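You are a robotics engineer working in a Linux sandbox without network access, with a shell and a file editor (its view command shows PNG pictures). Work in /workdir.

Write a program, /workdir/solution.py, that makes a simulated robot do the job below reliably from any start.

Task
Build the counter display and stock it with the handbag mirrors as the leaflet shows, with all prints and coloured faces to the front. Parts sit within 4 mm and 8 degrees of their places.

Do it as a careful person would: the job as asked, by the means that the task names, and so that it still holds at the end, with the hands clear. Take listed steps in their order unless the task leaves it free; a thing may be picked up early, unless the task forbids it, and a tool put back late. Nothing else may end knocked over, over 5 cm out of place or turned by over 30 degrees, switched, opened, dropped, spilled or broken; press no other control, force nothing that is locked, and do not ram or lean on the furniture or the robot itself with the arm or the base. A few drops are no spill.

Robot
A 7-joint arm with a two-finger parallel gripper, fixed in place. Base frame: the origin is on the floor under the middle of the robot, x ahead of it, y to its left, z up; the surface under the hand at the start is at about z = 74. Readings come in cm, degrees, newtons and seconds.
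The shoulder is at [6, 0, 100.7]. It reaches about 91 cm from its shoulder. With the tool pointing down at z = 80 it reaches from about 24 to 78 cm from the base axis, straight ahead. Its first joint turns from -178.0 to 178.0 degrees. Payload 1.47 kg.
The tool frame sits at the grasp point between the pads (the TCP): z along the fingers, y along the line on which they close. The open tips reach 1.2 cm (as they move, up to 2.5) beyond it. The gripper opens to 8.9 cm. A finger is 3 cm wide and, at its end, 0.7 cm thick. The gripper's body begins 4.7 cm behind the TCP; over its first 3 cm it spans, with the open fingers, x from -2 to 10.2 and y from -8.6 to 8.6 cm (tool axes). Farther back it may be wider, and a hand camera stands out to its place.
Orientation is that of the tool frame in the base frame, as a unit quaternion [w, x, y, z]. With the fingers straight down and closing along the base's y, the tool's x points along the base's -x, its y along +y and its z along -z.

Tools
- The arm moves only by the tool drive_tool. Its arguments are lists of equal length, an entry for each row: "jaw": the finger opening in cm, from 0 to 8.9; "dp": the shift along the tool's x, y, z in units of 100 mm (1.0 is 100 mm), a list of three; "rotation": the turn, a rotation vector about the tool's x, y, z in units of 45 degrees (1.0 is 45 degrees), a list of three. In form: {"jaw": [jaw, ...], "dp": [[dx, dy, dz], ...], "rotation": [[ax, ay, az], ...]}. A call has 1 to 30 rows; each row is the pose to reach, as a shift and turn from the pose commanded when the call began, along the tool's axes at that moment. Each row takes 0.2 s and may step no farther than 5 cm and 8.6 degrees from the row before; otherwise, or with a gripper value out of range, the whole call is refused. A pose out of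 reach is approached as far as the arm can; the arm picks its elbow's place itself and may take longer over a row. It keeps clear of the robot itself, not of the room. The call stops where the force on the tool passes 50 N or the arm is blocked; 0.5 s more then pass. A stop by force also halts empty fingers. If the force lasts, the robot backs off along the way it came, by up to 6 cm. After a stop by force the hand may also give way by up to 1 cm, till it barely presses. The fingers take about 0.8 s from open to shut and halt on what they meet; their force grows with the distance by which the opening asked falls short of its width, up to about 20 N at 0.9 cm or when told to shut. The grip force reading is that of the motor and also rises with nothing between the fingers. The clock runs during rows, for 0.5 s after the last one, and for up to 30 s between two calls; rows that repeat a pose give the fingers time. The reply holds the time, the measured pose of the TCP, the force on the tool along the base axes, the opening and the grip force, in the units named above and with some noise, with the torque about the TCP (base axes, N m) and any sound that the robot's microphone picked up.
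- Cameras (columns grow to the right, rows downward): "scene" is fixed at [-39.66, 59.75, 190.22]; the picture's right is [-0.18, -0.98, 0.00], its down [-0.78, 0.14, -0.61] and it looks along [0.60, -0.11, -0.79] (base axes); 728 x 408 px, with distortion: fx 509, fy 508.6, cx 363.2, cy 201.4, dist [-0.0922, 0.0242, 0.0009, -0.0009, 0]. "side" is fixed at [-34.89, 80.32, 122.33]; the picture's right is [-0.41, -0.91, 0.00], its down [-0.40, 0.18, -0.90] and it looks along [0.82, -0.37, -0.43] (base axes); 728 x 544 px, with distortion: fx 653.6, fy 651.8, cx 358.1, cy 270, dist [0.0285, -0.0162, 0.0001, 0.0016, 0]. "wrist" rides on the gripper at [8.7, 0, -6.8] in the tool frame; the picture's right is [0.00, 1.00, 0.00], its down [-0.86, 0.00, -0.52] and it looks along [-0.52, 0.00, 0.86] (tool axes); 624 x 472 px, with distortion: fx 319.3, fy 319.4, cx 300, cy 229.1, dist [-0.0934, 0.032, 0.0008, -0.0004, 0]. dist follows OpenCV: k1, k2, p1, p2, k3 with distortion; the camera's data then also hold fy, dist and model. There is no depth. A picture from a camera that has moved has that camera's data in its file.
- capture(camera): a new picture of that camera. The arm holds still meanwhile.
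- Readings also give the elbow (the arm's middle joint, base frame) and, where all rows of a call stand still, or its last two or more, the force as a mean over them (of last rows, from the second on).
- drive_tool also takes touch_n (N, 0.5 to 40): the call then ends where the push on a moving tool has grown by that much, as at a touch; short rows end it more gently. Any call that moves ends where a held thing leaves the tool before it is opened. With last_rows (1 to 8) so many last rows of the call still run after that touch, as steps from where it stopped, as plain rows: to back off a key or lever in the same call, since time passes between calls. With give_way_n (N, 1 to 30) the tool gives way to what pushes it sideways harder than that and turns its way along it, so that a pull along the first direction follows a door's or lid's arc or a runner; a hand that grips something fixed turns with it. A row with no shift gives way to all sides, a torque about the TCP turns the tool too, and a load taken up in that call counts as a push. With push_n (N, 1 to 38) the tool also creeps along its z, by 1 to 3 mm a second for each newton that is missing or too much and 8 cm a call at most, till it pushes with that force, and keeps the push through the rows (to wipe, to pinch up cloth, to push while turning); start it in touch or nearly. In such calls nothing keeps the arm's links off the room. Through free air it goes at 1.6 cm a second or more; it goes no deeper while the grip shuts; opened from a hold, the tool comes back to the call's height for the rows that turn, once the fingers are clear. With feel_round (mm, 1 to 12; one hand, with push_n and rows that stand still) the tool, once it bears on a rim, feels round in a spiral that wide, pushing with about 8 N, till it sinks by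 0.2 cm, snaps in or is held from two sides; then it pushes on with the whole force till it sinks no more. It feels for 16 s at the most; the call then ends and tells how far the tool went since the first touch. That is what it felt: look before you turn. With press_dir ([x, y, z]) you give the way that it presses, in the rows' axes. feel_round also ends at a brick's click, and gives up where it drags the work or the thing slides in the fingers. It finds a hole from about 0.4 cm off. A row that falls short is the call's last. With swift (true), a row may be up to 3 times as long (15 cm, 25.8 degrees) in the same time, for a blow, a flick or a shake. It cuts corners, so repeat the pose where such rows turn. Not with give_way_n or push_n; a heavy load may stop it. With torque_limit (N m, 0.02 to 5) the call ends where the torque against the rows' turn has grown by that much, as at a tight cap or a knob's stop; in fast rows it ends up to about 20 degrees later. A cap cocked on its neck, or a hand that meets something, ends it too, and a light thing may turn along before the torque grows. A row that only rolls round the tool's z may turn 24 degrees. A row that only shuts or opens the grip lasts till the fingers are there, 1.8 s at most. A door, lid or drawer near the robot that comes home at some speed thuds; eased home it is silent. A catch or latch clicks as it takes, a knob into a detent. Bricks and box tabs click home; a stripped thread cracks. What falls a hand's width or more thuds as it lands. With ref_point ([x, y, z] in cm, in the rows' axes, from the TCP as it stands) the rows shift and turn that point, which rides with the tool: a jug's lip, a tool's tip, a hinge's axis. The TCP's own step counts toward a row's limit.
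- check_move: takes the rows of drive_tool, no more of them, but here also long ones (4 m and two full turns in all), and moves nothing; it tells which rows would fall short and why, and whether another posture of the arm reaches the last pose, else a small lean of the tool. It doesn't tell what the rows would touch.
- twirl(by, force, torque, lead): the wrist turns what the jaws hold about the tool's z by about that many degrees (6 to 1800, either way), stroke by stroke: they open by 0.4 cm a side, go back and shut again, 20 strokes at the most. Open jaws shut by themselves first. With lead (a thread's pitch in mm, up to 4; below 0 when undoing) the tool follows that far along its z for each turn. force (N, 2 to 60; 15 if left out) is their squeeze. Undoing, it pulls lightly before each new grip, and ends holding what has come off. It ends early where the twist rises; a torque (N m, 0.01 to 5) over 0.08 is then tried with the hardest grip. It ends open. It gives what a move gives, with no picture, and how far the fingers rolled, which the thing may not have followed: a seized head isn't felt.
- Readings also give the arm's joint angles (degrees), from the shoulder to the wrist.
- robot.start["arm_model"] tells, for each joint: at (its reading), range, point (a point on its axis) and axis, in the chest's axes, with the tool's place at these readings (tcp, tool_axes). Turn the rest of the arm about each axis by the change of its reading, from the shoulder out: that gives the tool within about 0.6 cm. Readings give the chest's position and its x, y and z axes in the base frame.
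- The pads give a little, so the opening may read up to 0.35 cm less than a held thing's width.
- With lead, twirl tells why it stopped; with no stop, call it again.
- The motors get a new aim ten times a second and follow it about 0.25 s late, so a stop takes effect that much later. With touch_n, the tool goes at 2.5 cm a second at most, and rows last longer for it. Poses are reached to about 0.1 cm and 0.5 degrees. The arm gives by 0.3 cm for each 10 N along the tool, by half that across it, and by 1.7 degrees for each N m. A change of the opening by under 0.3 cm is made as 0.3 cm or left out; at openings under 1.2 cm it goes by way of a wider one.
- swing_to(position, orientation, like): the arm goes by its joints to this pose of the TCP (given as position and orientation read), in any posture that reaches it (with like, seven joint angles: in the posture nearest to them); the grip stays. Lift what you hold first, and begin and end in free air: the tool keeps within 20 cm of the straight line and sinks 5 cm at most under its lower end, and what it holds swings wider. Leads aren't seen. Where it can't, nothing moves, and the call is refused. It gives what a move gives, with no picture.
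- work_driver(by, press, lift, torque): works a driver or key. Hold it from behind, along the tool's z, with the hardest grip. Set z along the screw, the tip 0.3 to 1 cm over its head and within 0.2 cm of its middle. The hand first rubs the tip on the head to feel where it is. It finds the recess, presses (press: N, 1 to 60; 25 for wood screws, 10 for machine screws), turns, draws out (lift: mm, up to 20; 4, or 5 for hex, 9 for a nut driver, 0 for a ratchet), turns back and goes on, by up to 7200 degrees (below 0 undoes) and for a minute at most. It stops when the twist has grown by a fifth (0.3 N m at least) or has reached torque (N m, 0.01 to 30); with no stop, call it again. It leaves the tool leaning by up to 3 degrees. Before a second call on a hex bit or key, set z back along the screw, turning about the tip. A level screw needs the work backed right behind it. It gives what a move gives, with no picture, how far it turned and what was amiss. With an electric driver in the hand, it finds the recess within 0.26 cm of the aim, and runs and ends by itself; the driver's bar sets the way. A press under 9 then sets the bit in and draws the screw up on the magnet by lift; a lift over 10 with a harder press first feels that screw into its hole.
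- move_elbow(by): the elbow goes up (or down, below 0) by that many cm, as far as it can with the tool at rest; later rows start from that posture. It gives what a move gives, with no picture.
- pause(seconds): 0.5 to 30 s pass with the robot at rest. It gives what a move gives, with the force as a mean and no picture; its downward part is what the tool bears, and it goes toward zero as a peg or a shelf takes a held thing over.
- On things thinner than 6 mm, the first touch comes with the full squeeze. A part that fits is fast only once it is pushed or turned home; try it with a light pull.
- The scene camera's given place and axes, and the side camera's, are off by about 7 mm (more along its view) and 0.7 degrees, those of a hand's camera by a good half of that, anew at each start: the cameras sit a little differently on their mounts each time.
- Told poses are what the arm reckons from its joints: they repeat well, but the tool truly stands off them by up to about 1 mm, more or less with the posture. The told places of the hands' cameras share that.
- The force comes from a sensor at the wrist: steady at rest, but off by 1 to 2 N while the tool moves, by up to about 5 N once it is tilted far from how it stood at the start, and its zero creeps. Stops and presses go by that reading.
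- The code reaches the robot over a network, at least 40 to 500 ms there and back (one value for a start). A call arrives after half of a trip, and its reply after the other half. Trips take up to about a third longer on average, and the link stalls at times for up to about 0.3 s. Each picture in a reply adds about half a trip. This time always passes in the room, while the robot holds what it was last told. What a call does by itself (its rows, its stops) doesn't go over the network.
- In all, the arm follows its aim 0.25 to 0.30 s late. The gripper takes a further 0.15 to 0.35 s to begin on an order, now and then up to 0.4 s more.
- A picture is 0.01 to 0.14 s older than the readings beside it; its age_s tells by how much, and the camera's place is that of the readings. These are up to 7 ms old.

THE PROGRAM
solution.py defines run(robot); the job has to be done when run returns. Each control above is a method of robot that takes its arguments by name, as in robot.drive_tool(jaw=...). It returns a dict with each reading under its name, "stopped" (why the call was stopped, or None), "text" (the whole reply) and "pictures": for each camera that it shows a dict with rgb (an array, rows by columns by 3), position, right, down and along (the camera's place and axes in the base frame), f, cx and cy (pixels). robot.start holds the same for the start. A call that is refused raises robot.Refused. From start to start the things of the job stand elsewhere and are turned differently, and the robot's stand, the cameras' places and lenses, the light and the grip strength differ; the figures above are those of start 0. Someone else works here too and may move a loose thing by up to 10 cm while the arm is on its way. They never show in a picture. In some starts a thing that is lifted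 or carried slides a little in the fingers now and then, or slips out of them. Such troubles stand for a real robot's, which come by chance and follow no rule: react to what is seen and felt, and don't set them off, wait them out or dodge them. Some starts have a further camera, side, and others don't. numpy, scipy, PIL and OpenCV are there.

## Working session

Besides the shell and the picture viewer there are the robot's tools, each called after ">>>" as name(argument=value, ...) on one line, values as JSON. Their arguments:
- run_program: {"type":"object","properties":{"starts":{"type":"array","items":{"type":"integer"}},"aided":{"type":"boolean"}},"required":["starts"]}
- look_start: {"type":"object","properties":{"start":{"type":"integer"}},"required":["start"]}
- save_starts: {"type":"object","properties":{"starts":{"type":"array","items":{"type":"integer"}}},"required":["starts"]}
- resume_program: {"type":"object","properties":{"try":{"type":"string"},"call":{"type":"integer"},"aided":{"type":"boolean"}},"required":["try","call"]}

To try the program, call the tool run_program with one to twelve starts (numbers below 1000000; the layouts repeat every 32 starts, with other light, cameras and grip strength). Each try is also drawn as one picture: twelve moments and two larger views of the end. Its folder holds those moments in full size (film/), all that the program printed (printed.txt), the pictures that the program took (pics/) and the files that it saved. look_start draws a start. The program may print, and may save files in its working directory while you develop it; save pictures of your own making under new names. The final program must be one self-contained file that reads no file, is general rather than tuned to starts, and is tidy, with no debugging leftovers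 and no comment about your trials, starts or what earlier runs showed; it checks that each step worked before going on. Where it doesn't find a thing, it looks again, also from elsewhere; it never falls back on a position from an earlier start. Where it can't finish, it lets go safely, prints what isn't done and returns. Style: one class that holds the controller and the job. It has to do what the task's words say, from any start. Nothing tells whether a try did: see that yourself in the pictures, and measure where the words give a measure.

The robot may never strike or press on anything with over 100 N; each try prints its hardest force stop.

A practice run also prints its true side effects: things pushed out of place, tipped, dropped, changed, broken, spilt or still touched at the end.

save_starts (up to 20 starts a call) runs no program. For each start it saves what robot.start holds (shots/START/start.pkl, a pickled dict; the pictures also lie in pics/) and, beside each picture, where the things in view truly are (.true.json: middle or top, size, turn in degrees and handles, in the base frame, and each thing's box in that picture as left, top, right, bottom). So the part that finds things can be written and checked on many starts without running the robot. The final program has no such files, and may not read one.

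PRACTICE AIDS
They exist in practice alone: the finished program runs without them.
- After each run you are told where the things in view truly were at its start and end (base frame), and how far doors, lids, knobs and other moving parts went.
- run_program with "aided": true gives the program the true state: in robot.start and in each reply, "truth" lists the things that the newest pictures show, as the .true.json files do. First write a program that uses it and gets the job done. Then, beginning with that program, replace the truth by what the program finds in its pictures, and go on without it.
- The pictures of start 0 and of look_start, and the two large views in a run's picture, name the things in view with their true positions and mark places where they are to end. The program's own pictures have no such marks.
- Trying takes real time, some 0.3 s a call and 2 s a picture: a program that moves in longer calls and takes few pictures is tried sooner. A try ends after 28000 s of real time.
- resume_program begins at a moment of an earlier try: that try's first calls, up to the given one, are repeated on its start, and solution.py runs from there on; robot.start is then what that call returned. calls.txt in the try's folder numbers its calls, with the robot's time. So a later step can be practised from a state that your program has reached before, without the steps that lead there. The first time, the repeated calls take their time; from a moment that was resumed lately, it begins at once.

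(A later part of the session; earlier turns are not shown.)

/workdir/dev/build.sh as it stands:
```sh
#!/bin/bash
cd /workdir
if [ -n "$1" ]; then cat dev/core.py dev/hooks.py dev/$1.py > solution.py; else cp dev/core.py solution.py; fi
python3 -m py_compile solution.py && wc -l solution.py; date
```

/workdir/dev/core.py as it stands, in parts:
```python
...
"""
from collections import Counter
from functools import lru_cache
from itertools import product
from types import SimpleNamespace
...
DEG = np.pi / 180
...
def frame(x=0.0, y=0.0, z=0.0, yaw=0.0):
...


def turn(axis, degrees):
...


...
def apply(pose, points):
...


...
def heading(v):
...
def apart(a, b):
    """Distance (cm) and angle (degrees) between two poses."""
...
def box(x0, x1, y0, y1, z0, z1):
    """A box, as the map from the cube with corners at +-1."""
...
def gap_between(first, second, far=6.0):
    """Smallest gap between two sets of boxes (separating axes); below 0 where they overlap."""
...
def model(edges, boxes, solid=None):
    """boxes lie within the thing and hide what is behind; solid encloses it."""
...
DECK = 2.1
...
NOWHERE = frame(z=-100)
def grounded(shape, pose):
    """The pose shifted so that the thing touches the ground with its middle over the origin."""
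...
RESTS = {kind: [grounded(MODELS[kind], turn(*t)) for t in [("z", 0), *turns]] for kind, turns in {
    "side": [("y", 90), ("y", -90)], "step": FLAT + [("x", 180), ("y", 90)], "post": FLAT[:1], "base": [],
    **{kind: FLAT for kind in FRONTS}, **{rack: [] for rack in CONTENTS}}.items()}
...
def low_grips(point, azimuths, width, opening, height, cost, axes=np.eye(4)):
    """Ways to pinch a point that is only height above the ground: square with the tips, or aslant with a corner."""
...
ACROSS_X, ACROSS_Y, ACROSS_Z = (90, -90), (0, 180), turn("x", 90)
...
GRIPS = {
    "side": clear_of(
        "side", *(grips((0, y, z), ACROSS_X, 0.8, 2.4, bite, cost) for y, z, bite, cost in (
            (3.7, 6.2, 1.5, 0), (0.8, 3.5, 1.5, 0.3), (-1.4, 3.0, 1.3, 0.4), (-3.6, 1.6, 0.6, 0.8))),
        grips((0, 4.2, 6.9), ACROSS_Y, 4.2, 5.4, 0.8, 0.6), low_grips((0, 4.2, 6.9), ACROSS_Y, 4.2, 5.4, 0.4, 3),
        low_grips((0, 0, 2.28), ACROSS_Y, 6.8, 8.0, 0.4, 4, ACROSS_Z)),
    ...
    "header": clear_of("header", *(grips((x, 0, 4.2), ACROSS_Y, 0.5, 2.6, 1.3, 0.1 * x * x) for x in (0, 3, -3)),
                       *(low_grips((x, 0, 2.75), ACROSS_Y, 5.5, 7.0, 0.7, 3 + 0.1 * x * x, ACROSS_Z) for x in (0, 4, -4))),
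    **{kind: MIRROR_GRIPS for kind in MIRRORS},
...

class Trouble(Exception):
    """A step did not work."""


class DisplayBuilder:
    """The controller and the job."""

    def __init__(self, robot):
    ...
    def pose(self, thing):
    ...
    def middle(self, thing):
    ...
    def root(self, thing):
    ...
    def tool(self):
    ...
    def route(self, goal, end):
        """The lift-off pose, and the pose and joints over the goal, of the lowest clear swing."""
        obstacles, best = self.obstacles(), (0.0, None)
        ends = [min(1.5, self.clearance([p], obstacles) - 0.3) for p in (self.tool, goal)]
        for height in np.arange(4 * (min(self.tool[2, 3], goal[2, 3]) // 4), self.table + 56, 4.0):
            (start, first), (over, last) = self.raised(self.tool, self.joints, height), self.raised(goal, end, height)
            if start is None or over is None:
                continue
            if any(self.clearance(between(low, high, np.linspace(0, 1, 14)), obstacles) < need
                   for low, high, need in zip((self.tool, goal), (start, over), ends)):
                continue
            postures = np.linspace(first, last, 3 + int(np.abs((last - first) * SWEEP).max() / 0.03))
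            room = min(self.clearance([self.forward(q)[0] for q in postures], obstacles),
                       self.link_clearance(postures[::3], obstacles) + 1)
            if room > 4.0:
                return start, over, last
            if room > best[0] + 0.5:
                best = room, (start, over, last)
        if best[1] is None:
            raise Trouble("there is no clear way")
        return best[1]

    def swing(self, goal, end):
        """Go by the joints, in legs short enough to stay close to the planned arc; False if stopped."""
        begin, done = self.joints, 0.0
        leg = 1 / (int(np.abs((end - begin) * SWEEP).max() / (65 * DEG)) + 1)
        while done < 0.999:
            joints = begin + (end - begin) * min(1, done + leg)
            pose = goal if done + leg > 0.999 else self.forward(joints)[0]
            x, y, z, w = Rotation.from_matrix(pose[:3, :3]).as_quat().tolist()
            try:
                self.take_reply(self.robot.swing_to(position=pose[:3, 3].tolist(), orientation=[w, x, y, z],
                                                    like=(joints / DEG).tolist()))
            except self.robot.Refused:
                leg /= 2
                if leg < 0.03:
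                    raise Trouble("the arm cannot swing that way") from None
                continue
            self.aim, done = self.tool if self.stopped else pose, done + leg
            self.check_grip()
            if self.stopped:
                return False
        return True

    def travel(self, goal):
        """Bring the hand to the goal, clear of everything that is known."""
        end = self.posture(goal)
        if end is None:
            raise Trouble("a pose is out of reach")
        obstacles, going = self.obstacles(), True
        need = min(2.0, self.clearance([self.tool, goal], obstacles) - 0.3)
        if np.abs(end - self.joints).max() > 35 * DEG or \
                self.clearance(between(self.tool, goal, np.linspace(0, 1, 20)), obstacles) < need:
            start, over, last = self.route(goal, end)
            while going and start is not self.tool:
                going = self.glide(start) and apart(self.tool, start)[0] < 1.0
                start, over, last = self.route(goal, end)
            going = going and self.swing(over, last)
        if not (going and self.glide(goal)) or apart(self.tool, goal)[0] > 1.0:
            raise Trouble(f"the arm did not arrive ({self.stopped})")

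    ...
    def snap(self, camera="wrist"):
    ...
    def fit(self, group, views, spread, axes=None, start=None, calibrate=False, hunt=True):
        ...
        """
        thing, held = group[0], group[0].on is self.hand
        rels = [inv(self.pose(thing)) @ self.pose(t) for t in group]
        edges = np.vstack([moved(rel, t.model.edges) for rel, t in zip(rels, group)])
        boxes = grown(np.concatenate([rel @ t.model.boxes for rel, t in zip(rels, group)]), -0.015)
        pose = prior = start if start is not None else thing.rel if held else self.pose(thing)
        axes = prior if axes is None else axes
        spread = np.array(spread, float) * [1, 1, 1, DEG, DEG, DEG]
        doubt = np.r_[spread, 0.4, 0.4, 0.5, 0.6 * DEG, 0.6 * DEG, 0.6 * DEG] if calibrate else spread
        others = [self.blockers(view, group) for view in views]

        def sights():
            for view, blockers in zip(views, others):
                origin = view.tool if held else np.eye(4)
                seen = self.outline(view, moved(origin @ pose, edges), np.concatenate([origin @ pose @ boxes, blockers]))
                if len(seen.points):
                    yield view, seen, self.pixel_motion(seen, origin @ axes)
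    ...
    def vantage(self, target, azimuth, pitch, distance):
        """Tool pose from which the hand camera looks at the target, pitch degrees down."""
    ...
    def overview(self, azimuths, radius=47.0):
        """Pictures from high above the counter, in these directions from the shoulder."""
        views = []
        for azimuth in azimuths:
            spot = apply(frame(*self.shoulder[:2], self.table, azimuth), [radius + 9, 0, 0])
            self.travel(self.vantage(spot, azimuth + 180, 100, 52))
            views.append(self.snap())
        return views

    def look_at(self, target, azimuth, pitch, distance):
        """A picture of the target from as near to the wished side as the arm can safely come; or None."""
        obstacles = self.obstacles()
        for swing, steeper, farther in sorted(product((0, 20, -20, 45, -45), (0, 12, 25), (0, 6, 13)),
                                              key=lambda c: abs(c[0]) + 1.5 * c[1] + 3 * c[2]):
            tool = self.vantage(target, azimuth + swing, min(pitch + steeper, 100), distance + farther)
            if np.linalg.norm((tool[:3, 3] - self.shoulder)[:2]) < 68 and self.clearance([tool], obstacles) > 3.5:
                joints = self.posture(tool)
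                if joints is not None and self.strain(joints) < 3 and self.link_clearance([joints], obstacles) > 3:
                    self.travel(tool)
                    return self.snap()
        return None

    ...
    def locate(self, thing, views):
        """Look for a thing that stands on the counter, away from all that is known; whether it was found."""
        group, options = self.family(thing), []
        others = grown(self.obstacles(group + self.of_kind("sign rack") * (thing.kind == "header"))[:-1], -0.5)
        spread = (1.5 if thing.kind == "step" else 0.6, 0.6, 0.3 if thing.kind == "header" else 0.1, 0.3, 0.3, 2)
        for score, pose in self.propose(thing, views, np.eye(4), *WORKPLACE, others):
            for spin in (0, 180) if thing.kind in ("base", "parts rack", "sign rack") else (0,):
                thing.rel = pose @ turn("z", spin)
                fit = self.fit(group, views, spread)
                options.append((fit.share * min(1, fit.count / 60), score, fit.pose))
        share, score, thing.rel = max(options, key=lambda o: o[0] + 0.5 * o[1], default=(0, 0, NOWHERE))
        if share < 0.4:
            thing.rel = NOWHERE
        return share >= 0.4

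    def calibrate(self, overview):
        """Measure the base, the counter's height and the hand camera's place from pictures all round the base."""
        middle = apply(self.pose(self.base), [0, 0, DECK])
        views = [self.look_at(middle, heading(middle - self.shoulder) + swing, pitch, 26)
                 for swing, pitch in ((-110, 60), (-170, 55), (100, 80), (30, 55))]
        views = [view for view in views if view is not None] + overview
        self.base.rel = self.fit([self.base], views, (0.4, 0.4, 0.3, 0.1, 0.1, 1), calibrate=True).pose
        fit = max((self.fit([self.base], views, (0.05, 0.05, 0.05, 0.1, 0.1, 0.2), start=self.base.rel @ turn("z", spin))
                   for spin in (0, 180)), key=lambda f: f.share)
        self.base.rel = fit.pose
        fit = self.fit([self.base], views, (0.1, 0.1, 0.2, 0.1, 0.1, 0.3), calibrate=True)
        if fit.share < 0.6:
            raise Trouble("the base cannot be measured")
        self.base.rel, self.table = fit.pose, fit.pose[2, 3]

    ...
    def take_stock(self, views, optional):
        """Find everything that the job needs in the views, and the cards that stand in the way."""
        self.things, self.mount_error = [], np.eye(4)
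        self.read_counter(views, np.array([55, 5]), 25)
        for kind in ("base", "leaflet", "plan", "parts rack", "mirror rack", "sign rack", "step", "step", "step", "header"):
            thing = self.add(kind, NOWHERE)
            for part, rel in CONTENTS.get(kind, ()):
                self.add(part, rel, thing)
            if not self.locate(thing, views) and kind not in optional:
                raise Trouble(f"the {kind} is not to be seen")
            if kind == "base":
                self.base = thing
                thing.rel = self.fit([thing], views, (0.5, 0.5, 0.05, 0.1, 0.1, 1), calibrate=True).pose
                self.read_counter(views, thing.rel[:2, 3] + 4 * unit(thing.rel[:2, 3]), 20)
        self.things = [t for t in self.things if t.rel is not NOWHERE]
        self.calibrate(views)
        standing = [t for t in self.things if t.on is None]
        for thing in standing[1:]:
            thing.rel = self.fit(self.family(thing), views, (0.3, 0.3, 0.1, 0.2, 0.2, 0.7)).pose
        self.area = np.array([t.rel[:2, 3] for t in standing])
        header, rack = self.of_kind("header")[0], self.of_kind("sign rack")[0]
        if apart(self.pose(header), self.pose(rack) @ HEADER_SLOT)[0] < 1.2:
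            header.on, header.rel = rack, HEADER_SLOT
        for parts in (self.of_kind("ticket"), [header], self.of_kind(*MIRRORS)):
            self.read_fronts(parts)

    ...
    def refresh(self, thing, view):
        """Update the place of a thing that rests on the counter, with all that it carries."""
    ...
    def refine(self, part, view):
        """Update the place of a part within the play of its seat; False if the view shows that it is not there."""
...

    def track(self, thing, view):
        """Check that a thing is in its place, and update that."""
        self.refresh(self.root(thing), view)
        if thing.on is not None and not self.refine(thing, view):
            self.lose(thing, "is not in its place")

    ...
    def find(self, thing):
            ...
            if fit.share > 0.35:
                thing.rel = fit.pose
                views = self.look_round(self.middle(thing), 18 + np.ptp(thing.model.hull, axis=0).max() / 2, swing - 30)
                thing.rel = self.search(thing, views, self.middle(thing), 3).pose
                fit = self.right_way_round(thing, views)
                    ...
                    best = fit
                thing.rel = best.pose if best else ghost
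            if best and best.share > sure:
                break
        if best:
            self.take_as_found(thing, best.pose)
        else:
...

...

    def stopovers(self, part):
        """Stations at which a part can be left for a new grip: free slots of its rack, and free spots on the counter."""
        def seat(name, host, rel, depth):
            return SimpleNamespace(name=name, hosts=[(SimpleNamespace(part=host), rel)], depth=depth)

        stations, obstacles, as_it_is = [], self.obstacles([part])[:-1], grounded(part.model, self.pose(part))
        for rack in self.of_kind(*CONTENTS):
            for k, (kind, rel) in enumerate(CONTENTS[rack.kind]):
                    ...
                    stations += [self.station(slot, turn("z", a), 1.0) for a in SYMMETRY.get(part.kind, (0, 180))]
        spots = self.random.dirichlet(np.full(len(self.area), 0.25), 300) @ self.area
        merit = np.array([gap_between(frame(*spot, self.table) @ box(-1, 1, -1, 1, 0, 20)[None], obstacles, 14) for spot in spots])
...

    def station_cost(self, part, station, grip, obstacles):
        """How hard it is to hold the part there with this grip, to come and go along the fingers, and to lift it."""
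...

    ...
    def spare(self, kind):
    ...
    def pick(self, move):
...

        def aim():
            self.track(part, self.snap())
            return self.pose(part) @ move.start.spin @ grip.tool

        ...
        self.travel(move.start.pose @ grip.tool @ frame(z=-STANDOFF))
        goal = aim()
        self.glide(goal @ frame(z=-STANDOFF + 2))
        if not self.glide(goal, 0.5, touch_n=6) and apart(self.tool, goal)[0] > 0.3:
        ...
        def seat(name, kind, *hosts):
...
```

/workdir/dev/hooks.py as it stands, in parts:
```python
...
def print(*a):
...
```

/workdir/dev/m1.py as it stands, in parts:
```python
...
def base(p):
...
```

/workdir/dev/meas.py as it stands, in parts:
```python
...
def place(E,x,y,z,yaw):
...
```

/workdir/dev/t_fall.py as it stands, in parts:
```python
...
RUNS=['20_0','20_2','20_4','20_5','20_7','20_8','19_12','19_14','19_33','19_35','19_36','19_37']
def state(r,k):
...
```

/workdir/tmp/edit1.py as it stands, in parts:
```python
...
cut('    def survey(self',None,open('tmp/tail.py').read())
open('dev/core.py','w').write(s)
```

```bash
cd /workdir; python3 - <<'E'
s=open('dev/core.py').read()
s=s.replace('''class Trouble(Exception):
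    """A step did not work."""
''','''class Trouble(Exception):
    """A step did not work."""


class NoWay(Trouble):
    """The arm has no safe way to a pose."""
''')
s=s.replace('raise Trouble("there is no clear way")','raise NoWay("there is no clear way")')
s=s.replace('raise Trouble("the arm cannot swing that way") from None','raise NoWay("the arm cannot swing that way") from None')
s=s.replace('raise Trouble("a pose is out of reach")','raise NoWay("a pose is out of reach")')
s=s.replace('''            self.travel(self.vantage(spot, azimuth + 180, 100, 52))
            views.append(self.snap())
        return views
''','''            with suppress(NoWay):
                self.travel(self.vantage(spot, azimuth + 180, 100, 52))
                views.append(self.snap())
        return views or [self.snap()]
''')
s=s.replace('''                    self.travel(tool)
                    return self.snap()
''','''                    with suppress(NoWay):
                        self.travel(tool)
                        return self.snap()
''')
s=s.replace('from collections import Counter\n','from collections import Counter\nfrom contextlib import suppress\n')
s=s.replace("doubt = np.r_[spread, 0.4, 0.4, 0.5, 0.6 * DEG,","doubt = np.r_[spread, 0.4, 0.4, 0.7, 0.6 * DEG,")
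old=s[s.index('        share, score, thing.rel = max(options'):s.index('    def calibrate(self, overview):')]
new='''        share, _, thing.rel = max(options, key=lambda o: o[0] + 0.5 * o[1], default=(0, 0, NOWHERE))
        if options and thing.kind == "base":
            fit = self.fit(group, views, (0.5, 0.5, 0.05, 0.1, 0.1, 1), calibrate=True)
            share, thing.rel = fit.share, fit.pose
        if share < 0.4:
            thing.rel = NOWHERE
        return share >= 0.4

'''
s=s.replace(old,new)
s=s.replace('''                thing.rel = self.fit([thing], views, (0.5, 0.5, 0.05, 0.1, 0.1, 1), calibrate=True).pose
''','')
s=s.replace('''        """Look for a thing that stands on the counter, away from all that is known; whether it was found."""''','''        """Look for a thing that stands on the counter, away from all that is known; whether it was found.

        The base comes first, and gives a rough measure of the hand camera's place.
        """''')
s=s.replace('''    def track(self, thing, view):
        """Check that a thing is in its place, and update that."""
        self.refresh(self.root(thing), view)
        if thing.on is not None and not self.refine(thing, view):
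''','''    def track(self, thing, view, shaded=False):
        """Check that a thing is in its place, and update that; shaded by the fingers, it may be too faint to tell."""
        self.refresh(self.root(thing), view)
        if thing.on is not None and not self.refine(thing, view) and not shaded:
''')
s=s.replace('''        def aim():
            self.track(part, self.snap())
''','''        def aim(shaded=False):
            self.track(part, self.snap(), shaded)
''')
s=s.replace('''        goal = aim()
        if part.loose and self.clearance''','''        goal = aim(shaded=True)
        if part.loose and self.clearance''')
s=s.replace('''            if best and best.share > sure:
                break
''','''            if best and (best.share > sure or any(apart(best.pose, p)[0] < 0.4 for p in (thing.last, *thing.hints))):
                break
''')
open('dev/core.py','w').write(s)
E
grep -n "v\[14[0-9]\]\|TRUTH v14\| plan" runs/022_start9/log.txt | sed -n '/v13\|v\[14/,$p' | head -50 | cut -c1-200
```

```text
492:   fit blue*+0 v[140] share 0.79 n 82 d [-0.03, 0.03, 0.04, -0.36, 1.08, -0.17] sd [0.04, 0.01, 0.03, 0.51, 0.63, 0.5] 0.1s
493:   fit blue*+0 v[140] share 0.79 n 82 d [-0.0, 0.0, 0.0, -0.02, 0.01, -0.01] sd [0.01, 0.01, 0.01, 0.29, 0.18, 0.32] 0.0s
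494:   fit blue*+0 v[140] share 0.79 n 82 d [-0.01, -0.0, -0.59, -0.12, 0.13, -0.06] sd [0.03, 0.01, 0.03, 0.51, 0.47, 0.51] 0.0s
495:   fit blue*+0 v[140] share 0.78 n 82 d [-0.04, 0.0, 0.03, -0.05, 0.57, -0.03] sd [0.04, 0.01, 0.04, 0.41, 0.72, 0.43] 0.0s
496:     TRUTH v141 handbag mirror off(tool axes) [-0.02  0.    0.  ] dz 0.01 tilt 2 vs 0 yaw 0 gap 3.29
497:   fit mirror rack+6 v[141] share 0.75 n 739 d [-0.04, -0.02, -0.04, 0.1, -0.0, 0.18] sd [0.02, 0.01, 0.01, 0.08, 0.1, 0.1] 0.2s
498:   fit blue*+0 v[141] share 0.71 n 82 d [0.02, 0.0, -0.0, 0.14, 0.16, -0.11] sd [0.01, 0.01, 0.01, 0.29, 0.18, 0.34] 0.0s
499:   fit blue*+0 v[141] share 0.81 n 82 d [-0.03, 0.01, -0.61, 0.21, 1.47, 0.12] sd [0.04, 0.01, 0.02, 0.38, 0.67, 0.67] 0.0s
500:   fit blue*+0 v[141] share 0.89 n 82 d [-0.2, -0.01, 0.12, -0.02, 5.31, -0.03] sd [0.06, 0.01, 0.04, 0.44, 1.34, 0.48] 0.0s
502:     TRUTH v142 handbag mirror off(tool axes) [-0.   -0.04 -0.07] dz 0.05 tilt 7 vs 0 yaw 0 gap 3.29
503:   fit mirror rack+6 v[142] share 0.78 n 556 d [-0.01, -0.02, 0.01, 0.16, 0.0, -0.23] sd [0.02, 0.01, 0.01, 0.05, 0.1, 0.09] 0.3s
504:   fit blue*+0 v[142] share 0.69 n 82 d [0.03, 0.0, 0.01, 0.19, 0.12, -0.18] sd [0.01, 0.01, 0.01, 0.3, 0.18, 0.33] 0.0s
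505:   fit blue*+0 v[142] share 0.77 n 82 d [0.01, -0.03, -0.65, -0.59, 1.56, -0.57] sd [0.04, 0.01, 0.02, 0.39, 0.66, 0.68] 0.0s
506:   fit blue*+0 v[142] share 0.80 n 82 d [-0.14, -0.01, 0.08, -0.18, 4.32, -0.1] sd [0.06, 0.01, 0.04, 0.45, 1.29, 0.48] 0.0s
511:     TRUTH v143 handbag mirror off(tool axes) [-0.16 -0.01  0.06] dz 0.05 tilt 4 vs 0 yaw -1 gap 3.29
512:   fit mirror rack+6 v[143] share 0.76 n 555 d [-0.0, 0.01, -0.01, 0.04, -0.01, -0.1] sd [0.02, 0.01, 0.01, 0.06, 0.1, 0.09] 0.1s
513:   fit blue*+0 v[143] share 0.73 n 82 d [0.01, 0.01, -0.01, 0.17, 0.12, -0.23] sd [0.01, 0.01, 0.01, 0.29, 0.18, 0.35] 0.0s
514:   fit blue*+0 v[143] share 0.82 n 82 d [-0.03, 0.02, -0.63, 0.42, 1.3, 0.4] sd [0.04, 0.01, 0.02, 0.38, 0.59, 0.7] 0.0s
515:   fit blue*+0 v[143] share 0.83 n 82 d [-0.09, 0.01, 0.04, 0.28, 2.51, -0.09] sd [0.06, 0.01, 0.04, 0.43, 1.14, 0.48] 0.0s
520:     TRUTH v144 handbag mirror off(tool axes) [-0.01 -0.04  0.05] dz -0.04 tilt 4 vs 0 yaw 0 gap 3.29
521:   fit mirror rack+6 v[144] share 0.77 n 556 d [0.0, -0.0, -0.0, -0.01, -0.0, 0.13] sd [0.02, 0.01, 0.01, 0.06, 0.09, 0.09] 0.1s
522:   fit blue*+0 v[144] share 0.74 n 82 d [0.0, 0.01, -0.01, 0.15, 0.13, -0.21] sd [0.01, 0.01, 0.01, 0.29, 0.18, 0.36] 0.0s
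523:   fit blue*+0 v[144] share 0.83 n 82 d [-0.0, 0.03, -0.64, 0.6, 1.14, 0.58] sd [0.04, 0.01, 0.02, 0.37, 0.59, 0.67] 0.0s
524:   fit blue*+0 v[144] share 0.85 n 82 d [-0.08, 0.01, 0.03, 0.36, 2.58, -0.07] sd [0.06, 0.01, 0.04, 0.43, 1.12, 0.47] 0.0s
529:     TRUTH v145 handbag mirror off(tool axes) [-0.08 -0.07  0.1 ] dz -0.03 tilt 4 vs 0 yaw 0 gap 3.29
530:   fit mirror rack+6 v[145] share 0.78 n 556 d [0.01, -0.02, 0.0, -0.01, 0.02, -0.04] sd [0.02, 0.01, 0.01, 0.06, 0.1, 0.09] 0.1s
531:   fit blue*+0 v[145] share 0.80 n 82 d [-0.0, 0.01, -0.01, 0.16, 0.09, -0.14] sd [0.01, 0.01, 0.01, 0.29, 0.18, 0.34] 0.0s
532:   fit blue*+0 v[145] share 0.87 n 81 d [-0.0, 0.04, -0.64, 0.68, 0.86, 0.78] sd [0.04, 0.01, 0.02, 0.38, 0.57, 0.65] 0.0s
533:   fit blue*+0 v[145] share 0.85 n 82 d [-0.08, 0.01, 0.03, 0.29, 2.05, -0.08] sd [0.04, 0.01, 0.03, 0.41, 0.77, 0.46] 0.0s
537:     TRUTH v146 handbag mirror off(tool axes) [-0.16 -0.03  0.09] dz 0.02 tilt 4 vs 0 yaw 0 gap 3.29
538:   fit mirror rack+6 v[146] share 0.78 n 557 d [-0.0, 0.03, 0.03, -0.05, 0.0, 0.06] sd [0.02, 0.01, 0.01, 0.06, 0.1, 0.09] 0.1s
539:   fit blue*+0 v[146] share 0.84 n 82 d [-0.0, 0.01, -0.01, 0.15, 0.07, -0.09] sd [0.01, 0.01, 0.01, 0.29, 0.18, 0.33] 0.0s
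540:   fit blue*+0 v[146] share 0.87 n 81 d [-0.01, 0.03, -0.64, 0.59, 0.78, 0.77] sd [0.04, 0.01, 0.02, 0.38, 0.57, 0.63] 0.0s
541:   fit blue*+0 v[146] share 0.86 n 82 d [-0.07, 0.02, 0.03, 0.35, 1.73, 0.01] sd [0.04, 0.01, 0.03, 0.41, 0.77, 0.45] 0.0s
546:     TRUTH v147 handbag mirror off(tool axes) [-0.06  0.02  0.04] dz 0.01 tilt 3 vs 0 yaw -0 gap 3.29
547:   fit mirror rack+6 v[147] share 0.77 n 563 d [0.01, 0.01, -0.04, 0.02, 0.0, 0.02] sd [0.02, 0.01, 0.01, 0.06, 0.1, 0.09] 0.2s
548:   fit blue*+0 v[147] share 0.83 n 82 d [-0.0, 0.01, -0.0, 0.16, 0.06, -0.11] sd [0.01, 0.01, 0.01, 0.29, 0.18, 0.33] 0.0s
549:   fit blue*+0 v[147] share 0.85 n 82 d [-0.03, 0.03, -0.62, 0.55, 0.91, 0.67] sd [0.04, 0.01, 0.02, 0.38, 0.57, 0.65] 0.0s
550:   fit blue*+0 v[147] share 0.86 n 82 d [-0.09, 0.01, 0.04, 0.3, 2.01, -0.03] sd [0.04, 0.01, 0.03, 0.42, 0.77, 0.46] 0.0s
554:     TRUTH v148 handbag mirror off(tool axes) [-0.06  0.02 -0.02] dz 0.05 tilt 4 vs 0 yaw -0 gap 3.29
555:   fit mirror rack+6 v[148] share 0.77 n 561 d [-0.01, -0.0, 0.01, 0.03, -0.0, -0.04] sd [0.02, 0.01, 0.01, 0.06, 0.1, 0.09] 0.2s
556:   fit blue*+0 v[148] share 0.85 n 82 d [-0.01, 0.01, -0.01, 0.17, 0.05, -0.06] sd [0.01, 0.01, 0.01, 0.29, 0.18, 0.33] 0.0s
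557:   fit blue*+0 v[148] share 0.85 n 81 d [-0.03, 0.03, -0.63, 0.65, 0.77, 0.81] sd [0.04, 0.01, 0.02, 0.37, 0.57, 0.64] 0.0s
558:   fit blue*+0 v[148] share 0.87 n 82 d [-0.08, 0.01, 0.03, 0.36, 1.67, 0.04] sd [0.04, 0.01, 0.03, 0.41, 0.76, 0.46] 0.0s
562:     TRUTH v149 handbag mirror off(tool axes) [-0.1  -0.02  0.04] dz 0.02 tilt 4 vs 0 yaw -0 gap 3.29
563:   fit mirror rack+6 v[149] share 0.77 n 559 d [0.0, -0.0, 0.01, 0.01, -0.01, -0.03] sd [0.02, 0.01, 0.01, 0.06, 0.1, 0.08] 0.2s
564:   fit blue*+0 v[149] share 0.85 n 82 d [-0.01, 0.01, -0.01, 0.15, 0.07, -0.06] sd [0.01, 0.01, 0.01, 0.29, 0.18, 0.34] 0.0s
565:   fit blue*+0 v[149] share 0.86 n 82 d [-0.04, 0.02, -0.61, 0.41, 0.91, 0.54] sd [0.04, 0.01, 0.02, 0.37, 0.56, 0.64] 0.0s
566:   fit blue*+0 v[149] share 0.87 n 82 d [-0.07, 0.01, 0.03, 0.29, 1.54, 0.03] sd [0.04, 0.01, 0.03, 0.41, 0.75, 0.46] 0.0s
589: plan blue -> blue mirror of the top row cost 0.95 pinch [0.0, 0.25, 4.7] w 3.4 gcost 0.3 look [-0. -1. -0.] z [ 0.  0. -1.] worldz [ 0.  0. -1.] -> [-0.  0. -1.] open 4.8 0.3s
```

```bash
cd /workdir/dev; rm -f ../tmp/none_*; (timeout 560 python3 t_fall.py header 18 > ../tmp/h.txt 2>&1 &) ; timeout 560 python3 t_fall.py side 18 > ../tmp/s.txt 2>&1; sleep 5; cat ../tmp/h.txt ../tmp/s.txt | cut -c1-200
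```

```text
  20_0 8 header 2 r83 gap0.2 drag8 drag2 drag8 drag2 NONE {} {5.5: 17} 4s
  20_2 8 header 2 r92 gap1.2 drag2 drag2 drag2 drag2 NONE {} {} 2s
  20_4 8 header 1 r79 gap0.3 drag12 drag2 drag12 drag2 NONE {5.5: 3} {5.5: 29} 9s
  20_7 8 header 2 r82 gap2.8 drag8 drag2 drag2 drag2 NONE {} {} 2s
  20_0 1 side 1 r65 gap0.0 drag2 drag2 drag2 drag2 NONE {6.8: 4} {} 3s
  20_2 1 side 1 r70 gap0.1 drag2 drag2 drag2 drag2 NONE {4.2: 3} {4.2: 3} 2s
  20_2 0 side 1 r74 gap2.2 drag2 drag2 drag2 drag2 NONE {4.2: 5, 6.8: 3} {4.2: 5, 6.8: 3} 3s
  20_7 1 side 1 r57 gap0.1 drag2 drag2 drag2 drag2 NONE {} {} 3s
side {'NONE': 4, 'plan': 14}
```

```bash
cd /workdir/dev; sleep 45; cat ../tmp/h.txt | cut -c1-150; python3 - <<'E'
import glob,cv2,numpy as np
F=sorted(glob.glob('../tmp/none_*'))[:12]; I=[cv2.imread(f) for f in F]
while len(I)%4: I.append(I[0]*0)
cv2.imwrite('../tmp/a.png',np.vstack([np.hstack(I[k:k+4]) for k in range(0,len(I),4)]))
E
```

```text
  20_0 8 header 2 r83 gap0.2 drag8 drag2 drag8 drag2 NONE {} {5.5: 17} 4s
  20_2 8 header 2 r92 gap1.2 drag2 drag2 drag2 drag2 NONE {} {} 2s
  20_4 8 header 1 r79 gap0.3 drag12 drag2 drag12 drag2 NONE {5.5: 3} {5.5: 29} 9s
  20_7 8 header 2 r82 gap2.8 drag8 drag2 drag2 drag2 NONE {} {} 2s
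  19_35 8 header 2 r58 gap0.6 drag5 c23 w5.5g3.0>spot 0 2s
  20_2 8 header 1 r84 gap1.0 drag8 c10 w5.5g3.0>header 0s
header {'NONE': 4, 'plan': 12, 'drag': 2}
```

View /workdir/tmp/a.png

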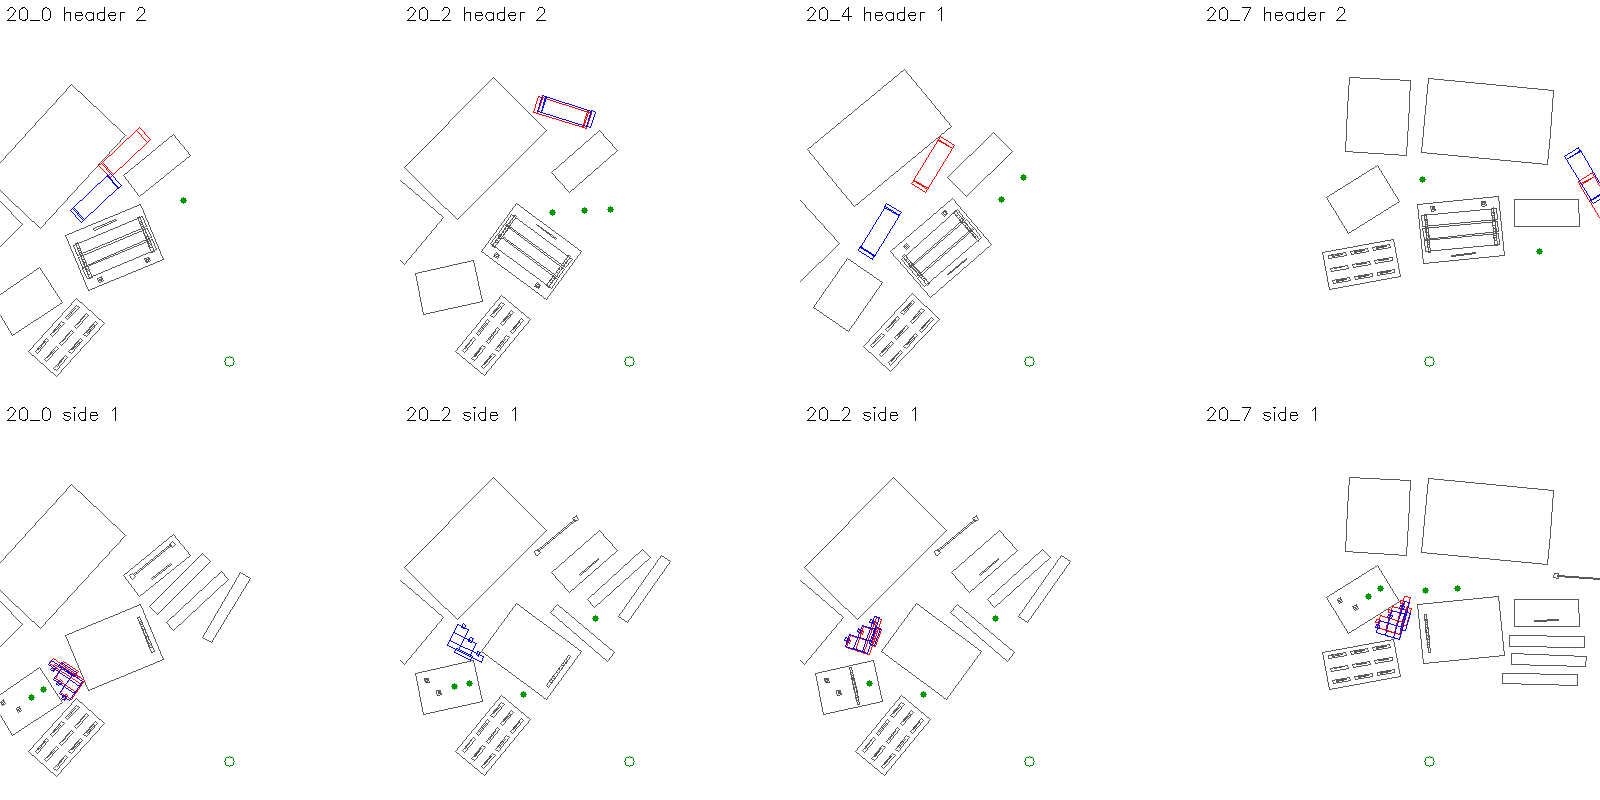

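```bash
cd /workdir; python3 - <<'E'
s=open('dev/core.py').read()
old=s[s.index('        spots = self.random.dirichlet'):s.index('    def station_cost(')]
new='''        for name, place, under in self.free_spots(part):
            ground, obstacles = seat(name, None, place, 0.0), self.obstacles([part, under])[:-1]
            for rest, yaw in product([*RESTS[part.kind], as_it_is], range(0, 360, 30)):
                extent = np.ptp(apply(rest, part.model.hull), axis=0)
                station = self.station(ground, turn("z", yaw) @ rest, 10 if rest is as_it_is else 0.5 * extent[2] / extent[:2].min())
                if gap_between(station.pose @ part.model.solid, obstacles) > 1.5:
                    stations.append(station)
        return stations

'''
s=s.replace(old,new)
s=s.replace('''        stations, obstacles, as_it_is = [], self.obstacles([part])[:-1], grounded(part.model, self.pose(part))
''','''        stations, as_it_is = [], grounded(part.model, self.pose(part))
''')
s=s.replace('''    def stopovers(self, part):
        """Stations at which a part can be left for a new grip: free slots of its rack, and free spots on the counter."""
''','''    def free_spots(self, part):
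        """Name, place and bearer of the roomiest spots on the counter and, for a side, of the base's middle."""
        spots = [("deck", self.base.rel @ frame(z=DECK), self.base)] if part.kind == "side" else []
        points, obstacles = self.random.dirichlet(np.full(len(self.area), 0.25), 400) @ self.area, self.obstacles([part])[:-1]
        merit = np.array([gap_between(frame(*p, self.table) @ box(-1, 1, -1, 1, 0, 20)[None], obstacles, 14) for p in points])
        merit -= 0.3 * np.maximum(np.abs(np.linalg.norm(points - self.shoulder[:2], axis=1) - 48) - 8, 0)
        for k in range(5):
            point = points[merit.argmax()]
            merit[np.linalg.norm(points - point, axis=1) < 7] = -np.inf
            spots.append((f"spot {k}", frame(*point, self.table), None))
        return spots

    def stopovers(self, part):
        """Stations at which a part can be left for a new grip: free slots of its rack, and free spots."""
''')
open('dev/core.py','w').write(s)
E
cd dev; rm -f ../tmp/none_*; (timeout 560 python3 t_fall.py header 18 > ../tmp/h.txt 2>&1 &) ; timeout 560 python3 t_fall.py side 18 > ../tmp/s.txt 2>&1; sleep 60; cat ../tmp/h.txt ../tmp/s.txt | cut -c1-200
```

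```text
  20_0 8 header 2 r83 gap0.2 drag8 drag2 drag8 drag2 NONE {} {5.5: 17} 6s
  20_2 8 header 2 r92 gap1.2 drag2 drag2 drag2 drag2 NONE {} {} 3s
  20_4 8 header 1 r79 gap0.3 drag12 drag2 drag12 drag2 NONE {5.5: 3} {5.5: 29} 14s
  20_7 8 header 2 r82 gap2.8 drag8 drag2 drag2 drag2 NONE {} {} 3s
  19_35 8 header 2 r58 gap0.6 drag5 c23 w5.5g3.0>spot 1 3s
  20_2 8 header 1 r84 gap1.0 drag8 c10 w5.5g3.0>header 1s
header {'NONE': 4, 'plan': 12, 'drag': 2}
  20_7 1 side 1 r57 gap0.1 drag2 drag2 drag2 drag2 NONE {} {} 4s
side {'plan': 17, 'NONE': 1}
```

```bash
cd /workdir/dev; cat > t_h1.py <<'E'
import sys; sys.argv=['x','','0']
exec(open('t_fall.py').read().split('for kind in sys.argv')[0])
for r in RUNS:
    b=state(r,8); seat=b.seats[8]; part=b.spare('header')[0]; O=b.obstacles([part]); st=b.station(seat,np.eye(4))
    ok=[]
    for g in GRIPS['header']:
        if g.width>1 and (st.pose@g.tool)[2,2]<.1 and b.station_cost(part,st,g,O)<99: ok.append((round(heading(g.tool[[1,0],2])),'u' if (st.pose@g.tool)[2,1]>0 else 'd'))
    print(r,round(heading(b.base.rel[:,0])-heading(b.base.rel[:2,3]-b.shoulder[:2])),round(np.linalg.norm(b.base.rel[:2,3])),sorted(set(ok)))
E
python3 t_h1.py
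```

```text
20_0 68 59 [(-180, 'u'), (-160, 'd'), (-160, 'u'), (-145, 'u'), (-135, 'u'), (-125, 'u'), (-110, 'd'), (-110, 'u'), (110, 'd'), (110, 'u'), (125, 'd'), (125, 'u'), (135, 'd'), (135, 'u'), (180, 'd')]
20_2 12 54 [(-180, 'u'), (-160, 'u'), (0, 'd'), (0, 'u'), (110, 'd'), (110, 'u'), (125, 'u'), (135, 'u'), (145, 'u'), (160, 'u')]
20_4 -87 53 [(0, 'd'), (0, 'u')]
20_5 106 42 [(-110, 'd'), (-110, 'u'), (0, 'd'), (0, 'u'), (110, 'd'), (110, 'u'), (125, 'd'), (125, 'u'), (135, 'd'), (135, 'u'), (145, 'd'), (145, 'u'), (160, 'd'), (160, 'u')]
20_7 -71 51 [(0, 'd'), (0, 'u'), (110, 'd'), (110, 'u')]
20_8 -26 52 [(0, 'd'), (0, 'u'), (110, 'u'), (125, 'u'), (135, 'u'), (145, 'u'), (160, 'u')]
19_12 160 48 [(-180, 'u'), (-160, 'd'), (-145, 'd'), (-135, 'd'), (-125, 'd'), (-125, 'u'), (0, 'd'), (0, 'u'), (125, 'u'), (135, 'd'), (135, 'u'), (145, 'd'), (145, 'u'), (160, 'd'), (160, 'u'), (180, 'd')]
19_14 -14 51 [(0, 'd'), (0, 'u'), (110, 'u'), (125, 'u'), (135, 'u'), (145, 'u'), (160, 'u')]
19_33 -15 55 [(0, 'd'), (0, 'u'), (110, 'u'), (125, 'u'), (135, 'u'), (145, 'u'), (160, 'u')]
19_35 -68 44 [(0, 'd'), (0, 'u'), (110, 'd'), (110, 'u'), (125, 'd'), (125, 'u'), (135, 'd'), (135, 'u')]
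19_36 -87 53 [(0, 'd'), (0, 'u')]
19_37 106 42 [(-110, 'd'), (-110, 'u'), (0, 'd'), (0, 'u'), (110, 'd'), (110, 'u'), (125, 'd'), (125, 'u'), (135, 'd'), (135, 'u'), (145, 'd'), (145, 'u'), (160, 'd'), (160, 'u')]
```

```bash
cd /workdir; python3 - <<'E'
s=open('dev/core.py').read()
s=s.replace('''                       *(low_grips((x, 0, 2.75), ACROSS_Y, 5.5, 7.0, 0.7, 3 + 0.1 * x * x, ACROSS_Z) for x in (0, 4, -4))),''','''                       *(low_grips((x, 0, 2.75), ACROSS_Y, 5.5, opening, 0.7, 10 + 0.1 * x * x - opening, ACROSS_Z)
                         for x in (0, 4, -4) for opening in (7.0, 6.2))),''')
open('dev/core.py','w').write(s)
E
cat dev/exp9.py; grep -h -B3 "slipped out" runs/023_*/log.txt | cut -c1-170; cd dev; python3 t_h1.py | cut -c1-150
```

```text
ODDS = {'side': .45, 'step': .3, 'post': .45, 'ticket': .6, 'header': .6}
class Dropper(Dev):
    doom = None; calls = 0
    def pick(self, move):
        self.doom, self.calls = None, 0
        if not hasattr(move.part, 'dropped') and self.rng.random() < ODDS.get(move.part.kind, .45):
            self.doom = self.rng.choice(['lift', 'lift', 'rise', 'swing'])
        move.part.dropped = True
        super().pick(move)
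    def drop(self, before, after):
        print('  DROP', self.held.kind, self.doom); self.doom = None
        path = [*before, *after][-30:]; n = len(path) - len(after)
        rows = np.array([untwist(inv(self.aim) @ p) for p in path])
        self.take_reply(self.robot.drive_tool(jaw=[0.0] * n + [min(8.9, self.gap + 0.7)] * len(after), dp=(rows[:, :3] / 10).tolist(), rotation=(rows[:, 3:] / (45 * DEG)).tolist()))
        self.aim = self.tool
        self.take_reply(self.robot.pause(seconds=1))
        self.lose(self.held, 'was dropped')
    def follow(self, poses, **o):
        if self.held and self.doom:
            self.calls += 1
            if self.doom == 'lift' and self.calls == 1:
                k = self.rng.integers(2, 5); self.drop(poses[:k], [*poses[k:], poses[-1]][:3])
            if self.doom == 'rise' and self.calls == 2:
                k = self.rng.integers(0, 3); self.drop(poses[:k], [*poses[k:], poses[-1], poses[-1]][:3])
        return super().follow(poses, **o)
    def swing(self, goal, end):
        if self.held and self.doom:
            n = int(np.abs(end - self.joints).sum() / (6 * DEG)) + 6
            P = [self.forward(q)[0] for q in np.linspace(self.joints, end, n)[1:]]
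            ok = all(apart(a, b)[0] < 4.9 and apart(a, b)[1] < 8.5 for a, b in zip([self.aim] + P, P))
            if ok:
                k = self.rng.integers(0, min(n - 3, 27)); self.drop(P[:k], P[k:k + 3])
        return super().swing(goal, end)
def run(robot):
    b = Dropper(robot); b.rng = np.random.default_rng(int(abs(b.joints[0]) * 1e4 + np.asarray(robot.start['pictures']['wrist']['rgb']).sum() % 1000)); b.run()
   fit yellow+0 v[74] share 0.64 n 104 d [-0.01, -0.01, 0.02, -0.08, -0.07, -0.0] sd [0.02, 0.02, 0.02, 0.31, 0.24, 0.29] 0.0s
     shut 3.47 28.3 [ 0.02  0.12 -0.06]
   reply t 513.7 stopped in row 5: the held thing left the tool; the commanded pose is  []
Yellow mirror of the top row: the yellow slipped out of the fingers.
--
   fit yellow+0 v[109] share 0.59 n 105 d [-0.02, -0.04, 0.03, 0.0, 0.01, 0.23] sd [0.01, 0.02, 0.02, 0.34, 0.23, 0.28] 0.0s
     shut 3.47 28.1 [ 0.38 -0.11 -0.14]
   reply t 761.2 stopped in row 5: the held thing left the tool; the commanded pose is  []
Yellow mirror of the middle row: the yellow slipped out of the fingers.
--
   fit post*+0 v[51] share 0.76 n 113 d [-0.03, 0.05, -0.02, 0.32, -0.19, 0.03] sd [0.01, 0.0, 0.01, 0.04, 0.08, 0.5] 0.1s
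   fit post*+0 v[51] share 0.78 n 112 d [-0.0, 0.06, -0.65, 0.31, -0.28, 0.01] sd [0.03, 0.0, 0.02, 0.04, 0.11, 0.5] 0.0s
   reply t 316.1 stopped in row 8: the held thing left the tool; the commanded pose is  ['heard: thud']
Right post: the post slipped out of the fingers.
--
   fit step*+0 v[40] share 0.75 n 155 d [-0.02, 0.02, 0.01, -0.21, -0.07, -0.02] sd [0.02, 0.0, 0.01, 0.35, 0.08, 0.03] 0.1s
   fit step*+0 v[40] share 0.76 n 155 d [-0.05, 0.02, -0.58, -0.29, -0.05, -0.04] sd [0.02, 0.0, 0.01, 0.37, 0.08, 0.02] 0.0s
   reply t 231.8 stopped in row 6: the held thing left the tool; the commanded pose is  []
Top step: the step slipped out of the fingers.
--
   fit ticket*+0 v[71] share 0.97 n 90 d [0.02, 0.01, -0.67, -0.31, -0.3, 0.31] sd [0.03, 0.01, 0.08, 0.11, 0.67, 0.14] 0.1s
   swing OFF 40 dt 1.6 [-25.0, 22.0, -3.0, 96.0, 1.0, 62.0, 58.0] [-7.0, 2.0, 0.0, 122.0, 1.0, 55.0, -13.0] [-18.0, 13.0, -0.0, 108.0, 1.0, 58.0, 27.0]
   reply t 434.1 the held thing left the tool; the commanded pose is now the measured o ['heard: thud']
Price ticket: the ticket slipped out of the fingers.
--
   fit pink*+0 v[149] share 0.57 n 101 d [0.03, 0.02, 0.01, 0.14, 0.19, 0.18] sd [0.01, 0.01, 0.01, 0.21, 0.16, 0.32] 0.1s
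   fit pink*+0 v[149] share 0.62 n 101 d [0.0, 0.03, -0.57, 0.31, 0.91, 0.37] sd [0.02, 0.01, 0.02, 0.24, 0.23, 0.35] 0.0s
   reply t 993.9 stopped in row 5: the held thing left the tool; the commanded pose is  []
Pink mirror of the bottom row: the pink slipped out of the fingers.
20_0 68 59 [(-180, 'u'), (-160, 'd'), (-160, 'u'), (-145, 'u'), (-135, 'u'), (-125, 'u'), (-110, 'd'), (-110, 'u'), (35, 'd'), (35, 'u'), (45, 'd'), (
20_2 12 54 [(-180, 'u'), (-160, 'u'), (-20, 'd'), (-20, 'u'), (0, 'd'), (0, 'u'), (20, 'd'), (20, 'u'), (35, 'd'), (35, 'u'), (45, 'd'), (45, 'u'), (5
20_4 -87 53 [(-70, 'd'), (-55, 'd'), (-45, 'd'), (-35, 'd'), (-20, 'd'), (-20, 'u'), (0, 'd'), (0, 'u'), (20, 'd'), (20, 'u'), (35, 'd'), (35, 'u'), (
20_5 106 42 [(-110, 'd'), (-110, 'u'), (-70, 'd'), (-70, 'u'), (-55, 'd'), (-55, 'u'), (-45, 'd'), (-45, 'u'), (-35, 'd'), (-35, 'u'), (-20, 'd'), (-2
20_7 -71 51 [(-70, 'd'), (-55, 'd'), (-45, 'd'), (-35, 'd'), (-20, 'd'), (0, 'd'), (0, 'u'), (20, 'd'), (20, 'u'), (35, 'd'), (35, 'u'), (45, 'd'), (4
20_8 -26 52 [(-55, 'u'), (-45, 'd'), (-45, 'u'), (-35, 'd'), (-35, 'u'), (-20, 'd'), (-20, 'u'), (0, 'd'), (0, 'u'), (20, 'd'), (20, 'u'), (35, 'd'), 
19_12 160 48 [(-180, 'u'), (-160, 'd'), (-145, 'd'), (-135, 'd'), (-125, 'd'), (-125, 'u'), (-55, 'd'), (-55, 'u'), (-45, 'd'), (-45, 'u'), (-35, 'd')
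19_14 -14 51 [(-55, 'u'), (-45, 'd'), (-45, 'u'), (-35, 'd'), (-35, 'u'), (-20, 'd'), (-20, 'u'), (0, 'd'), (0, 'u'), (20, 'd'), (20, 'u'), (35, 'd'),
19_33 -15 55 [(-45, 'u'), (-35, 'd'), (-35, 'u'), (-20, 'd'), (-20, 'u'), (0, 'd'), (0, 'u'), (20, 'd'), (20, 'u'), (35, 'd'), (35, 'u'), (45, 'd'), (
19_35 -68 44 [(-70, 'd'), (-55, 'd'), (-55, 'u'), (-45, 'd'), (-45, 'u'), (-35, 'd'), (-35, 'u'), (-20, 'd'), (-20, 'u'), (0, 'd'), (0, 'u'), (35, 'd'
19_36 -87 53 [(-70, 'd'), (-55, 'd'), (-45, 'd'), (-35, 'd'), (-20, 'd'), (-20, 'u'), (0, 'd'), (0, 'u'), (20, 'd'), (20, 'u'), (35, 'd'), (35, 'u'), 
19_37 106 42 [(-110, 'd'), (-110, 'u'), (-70, 'd'), (-70, 'u'), (-55, 'd'), (-55, 'u'), (-45, 'd'), (-45, 'u'), (-35, 'd'), (-35, 'u'), (-20, 'd'), (-
```

```bash
cd /workdir; dev/build.sh exp9
```

```text
1877 solution.py
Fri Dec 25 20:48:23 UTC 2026
```

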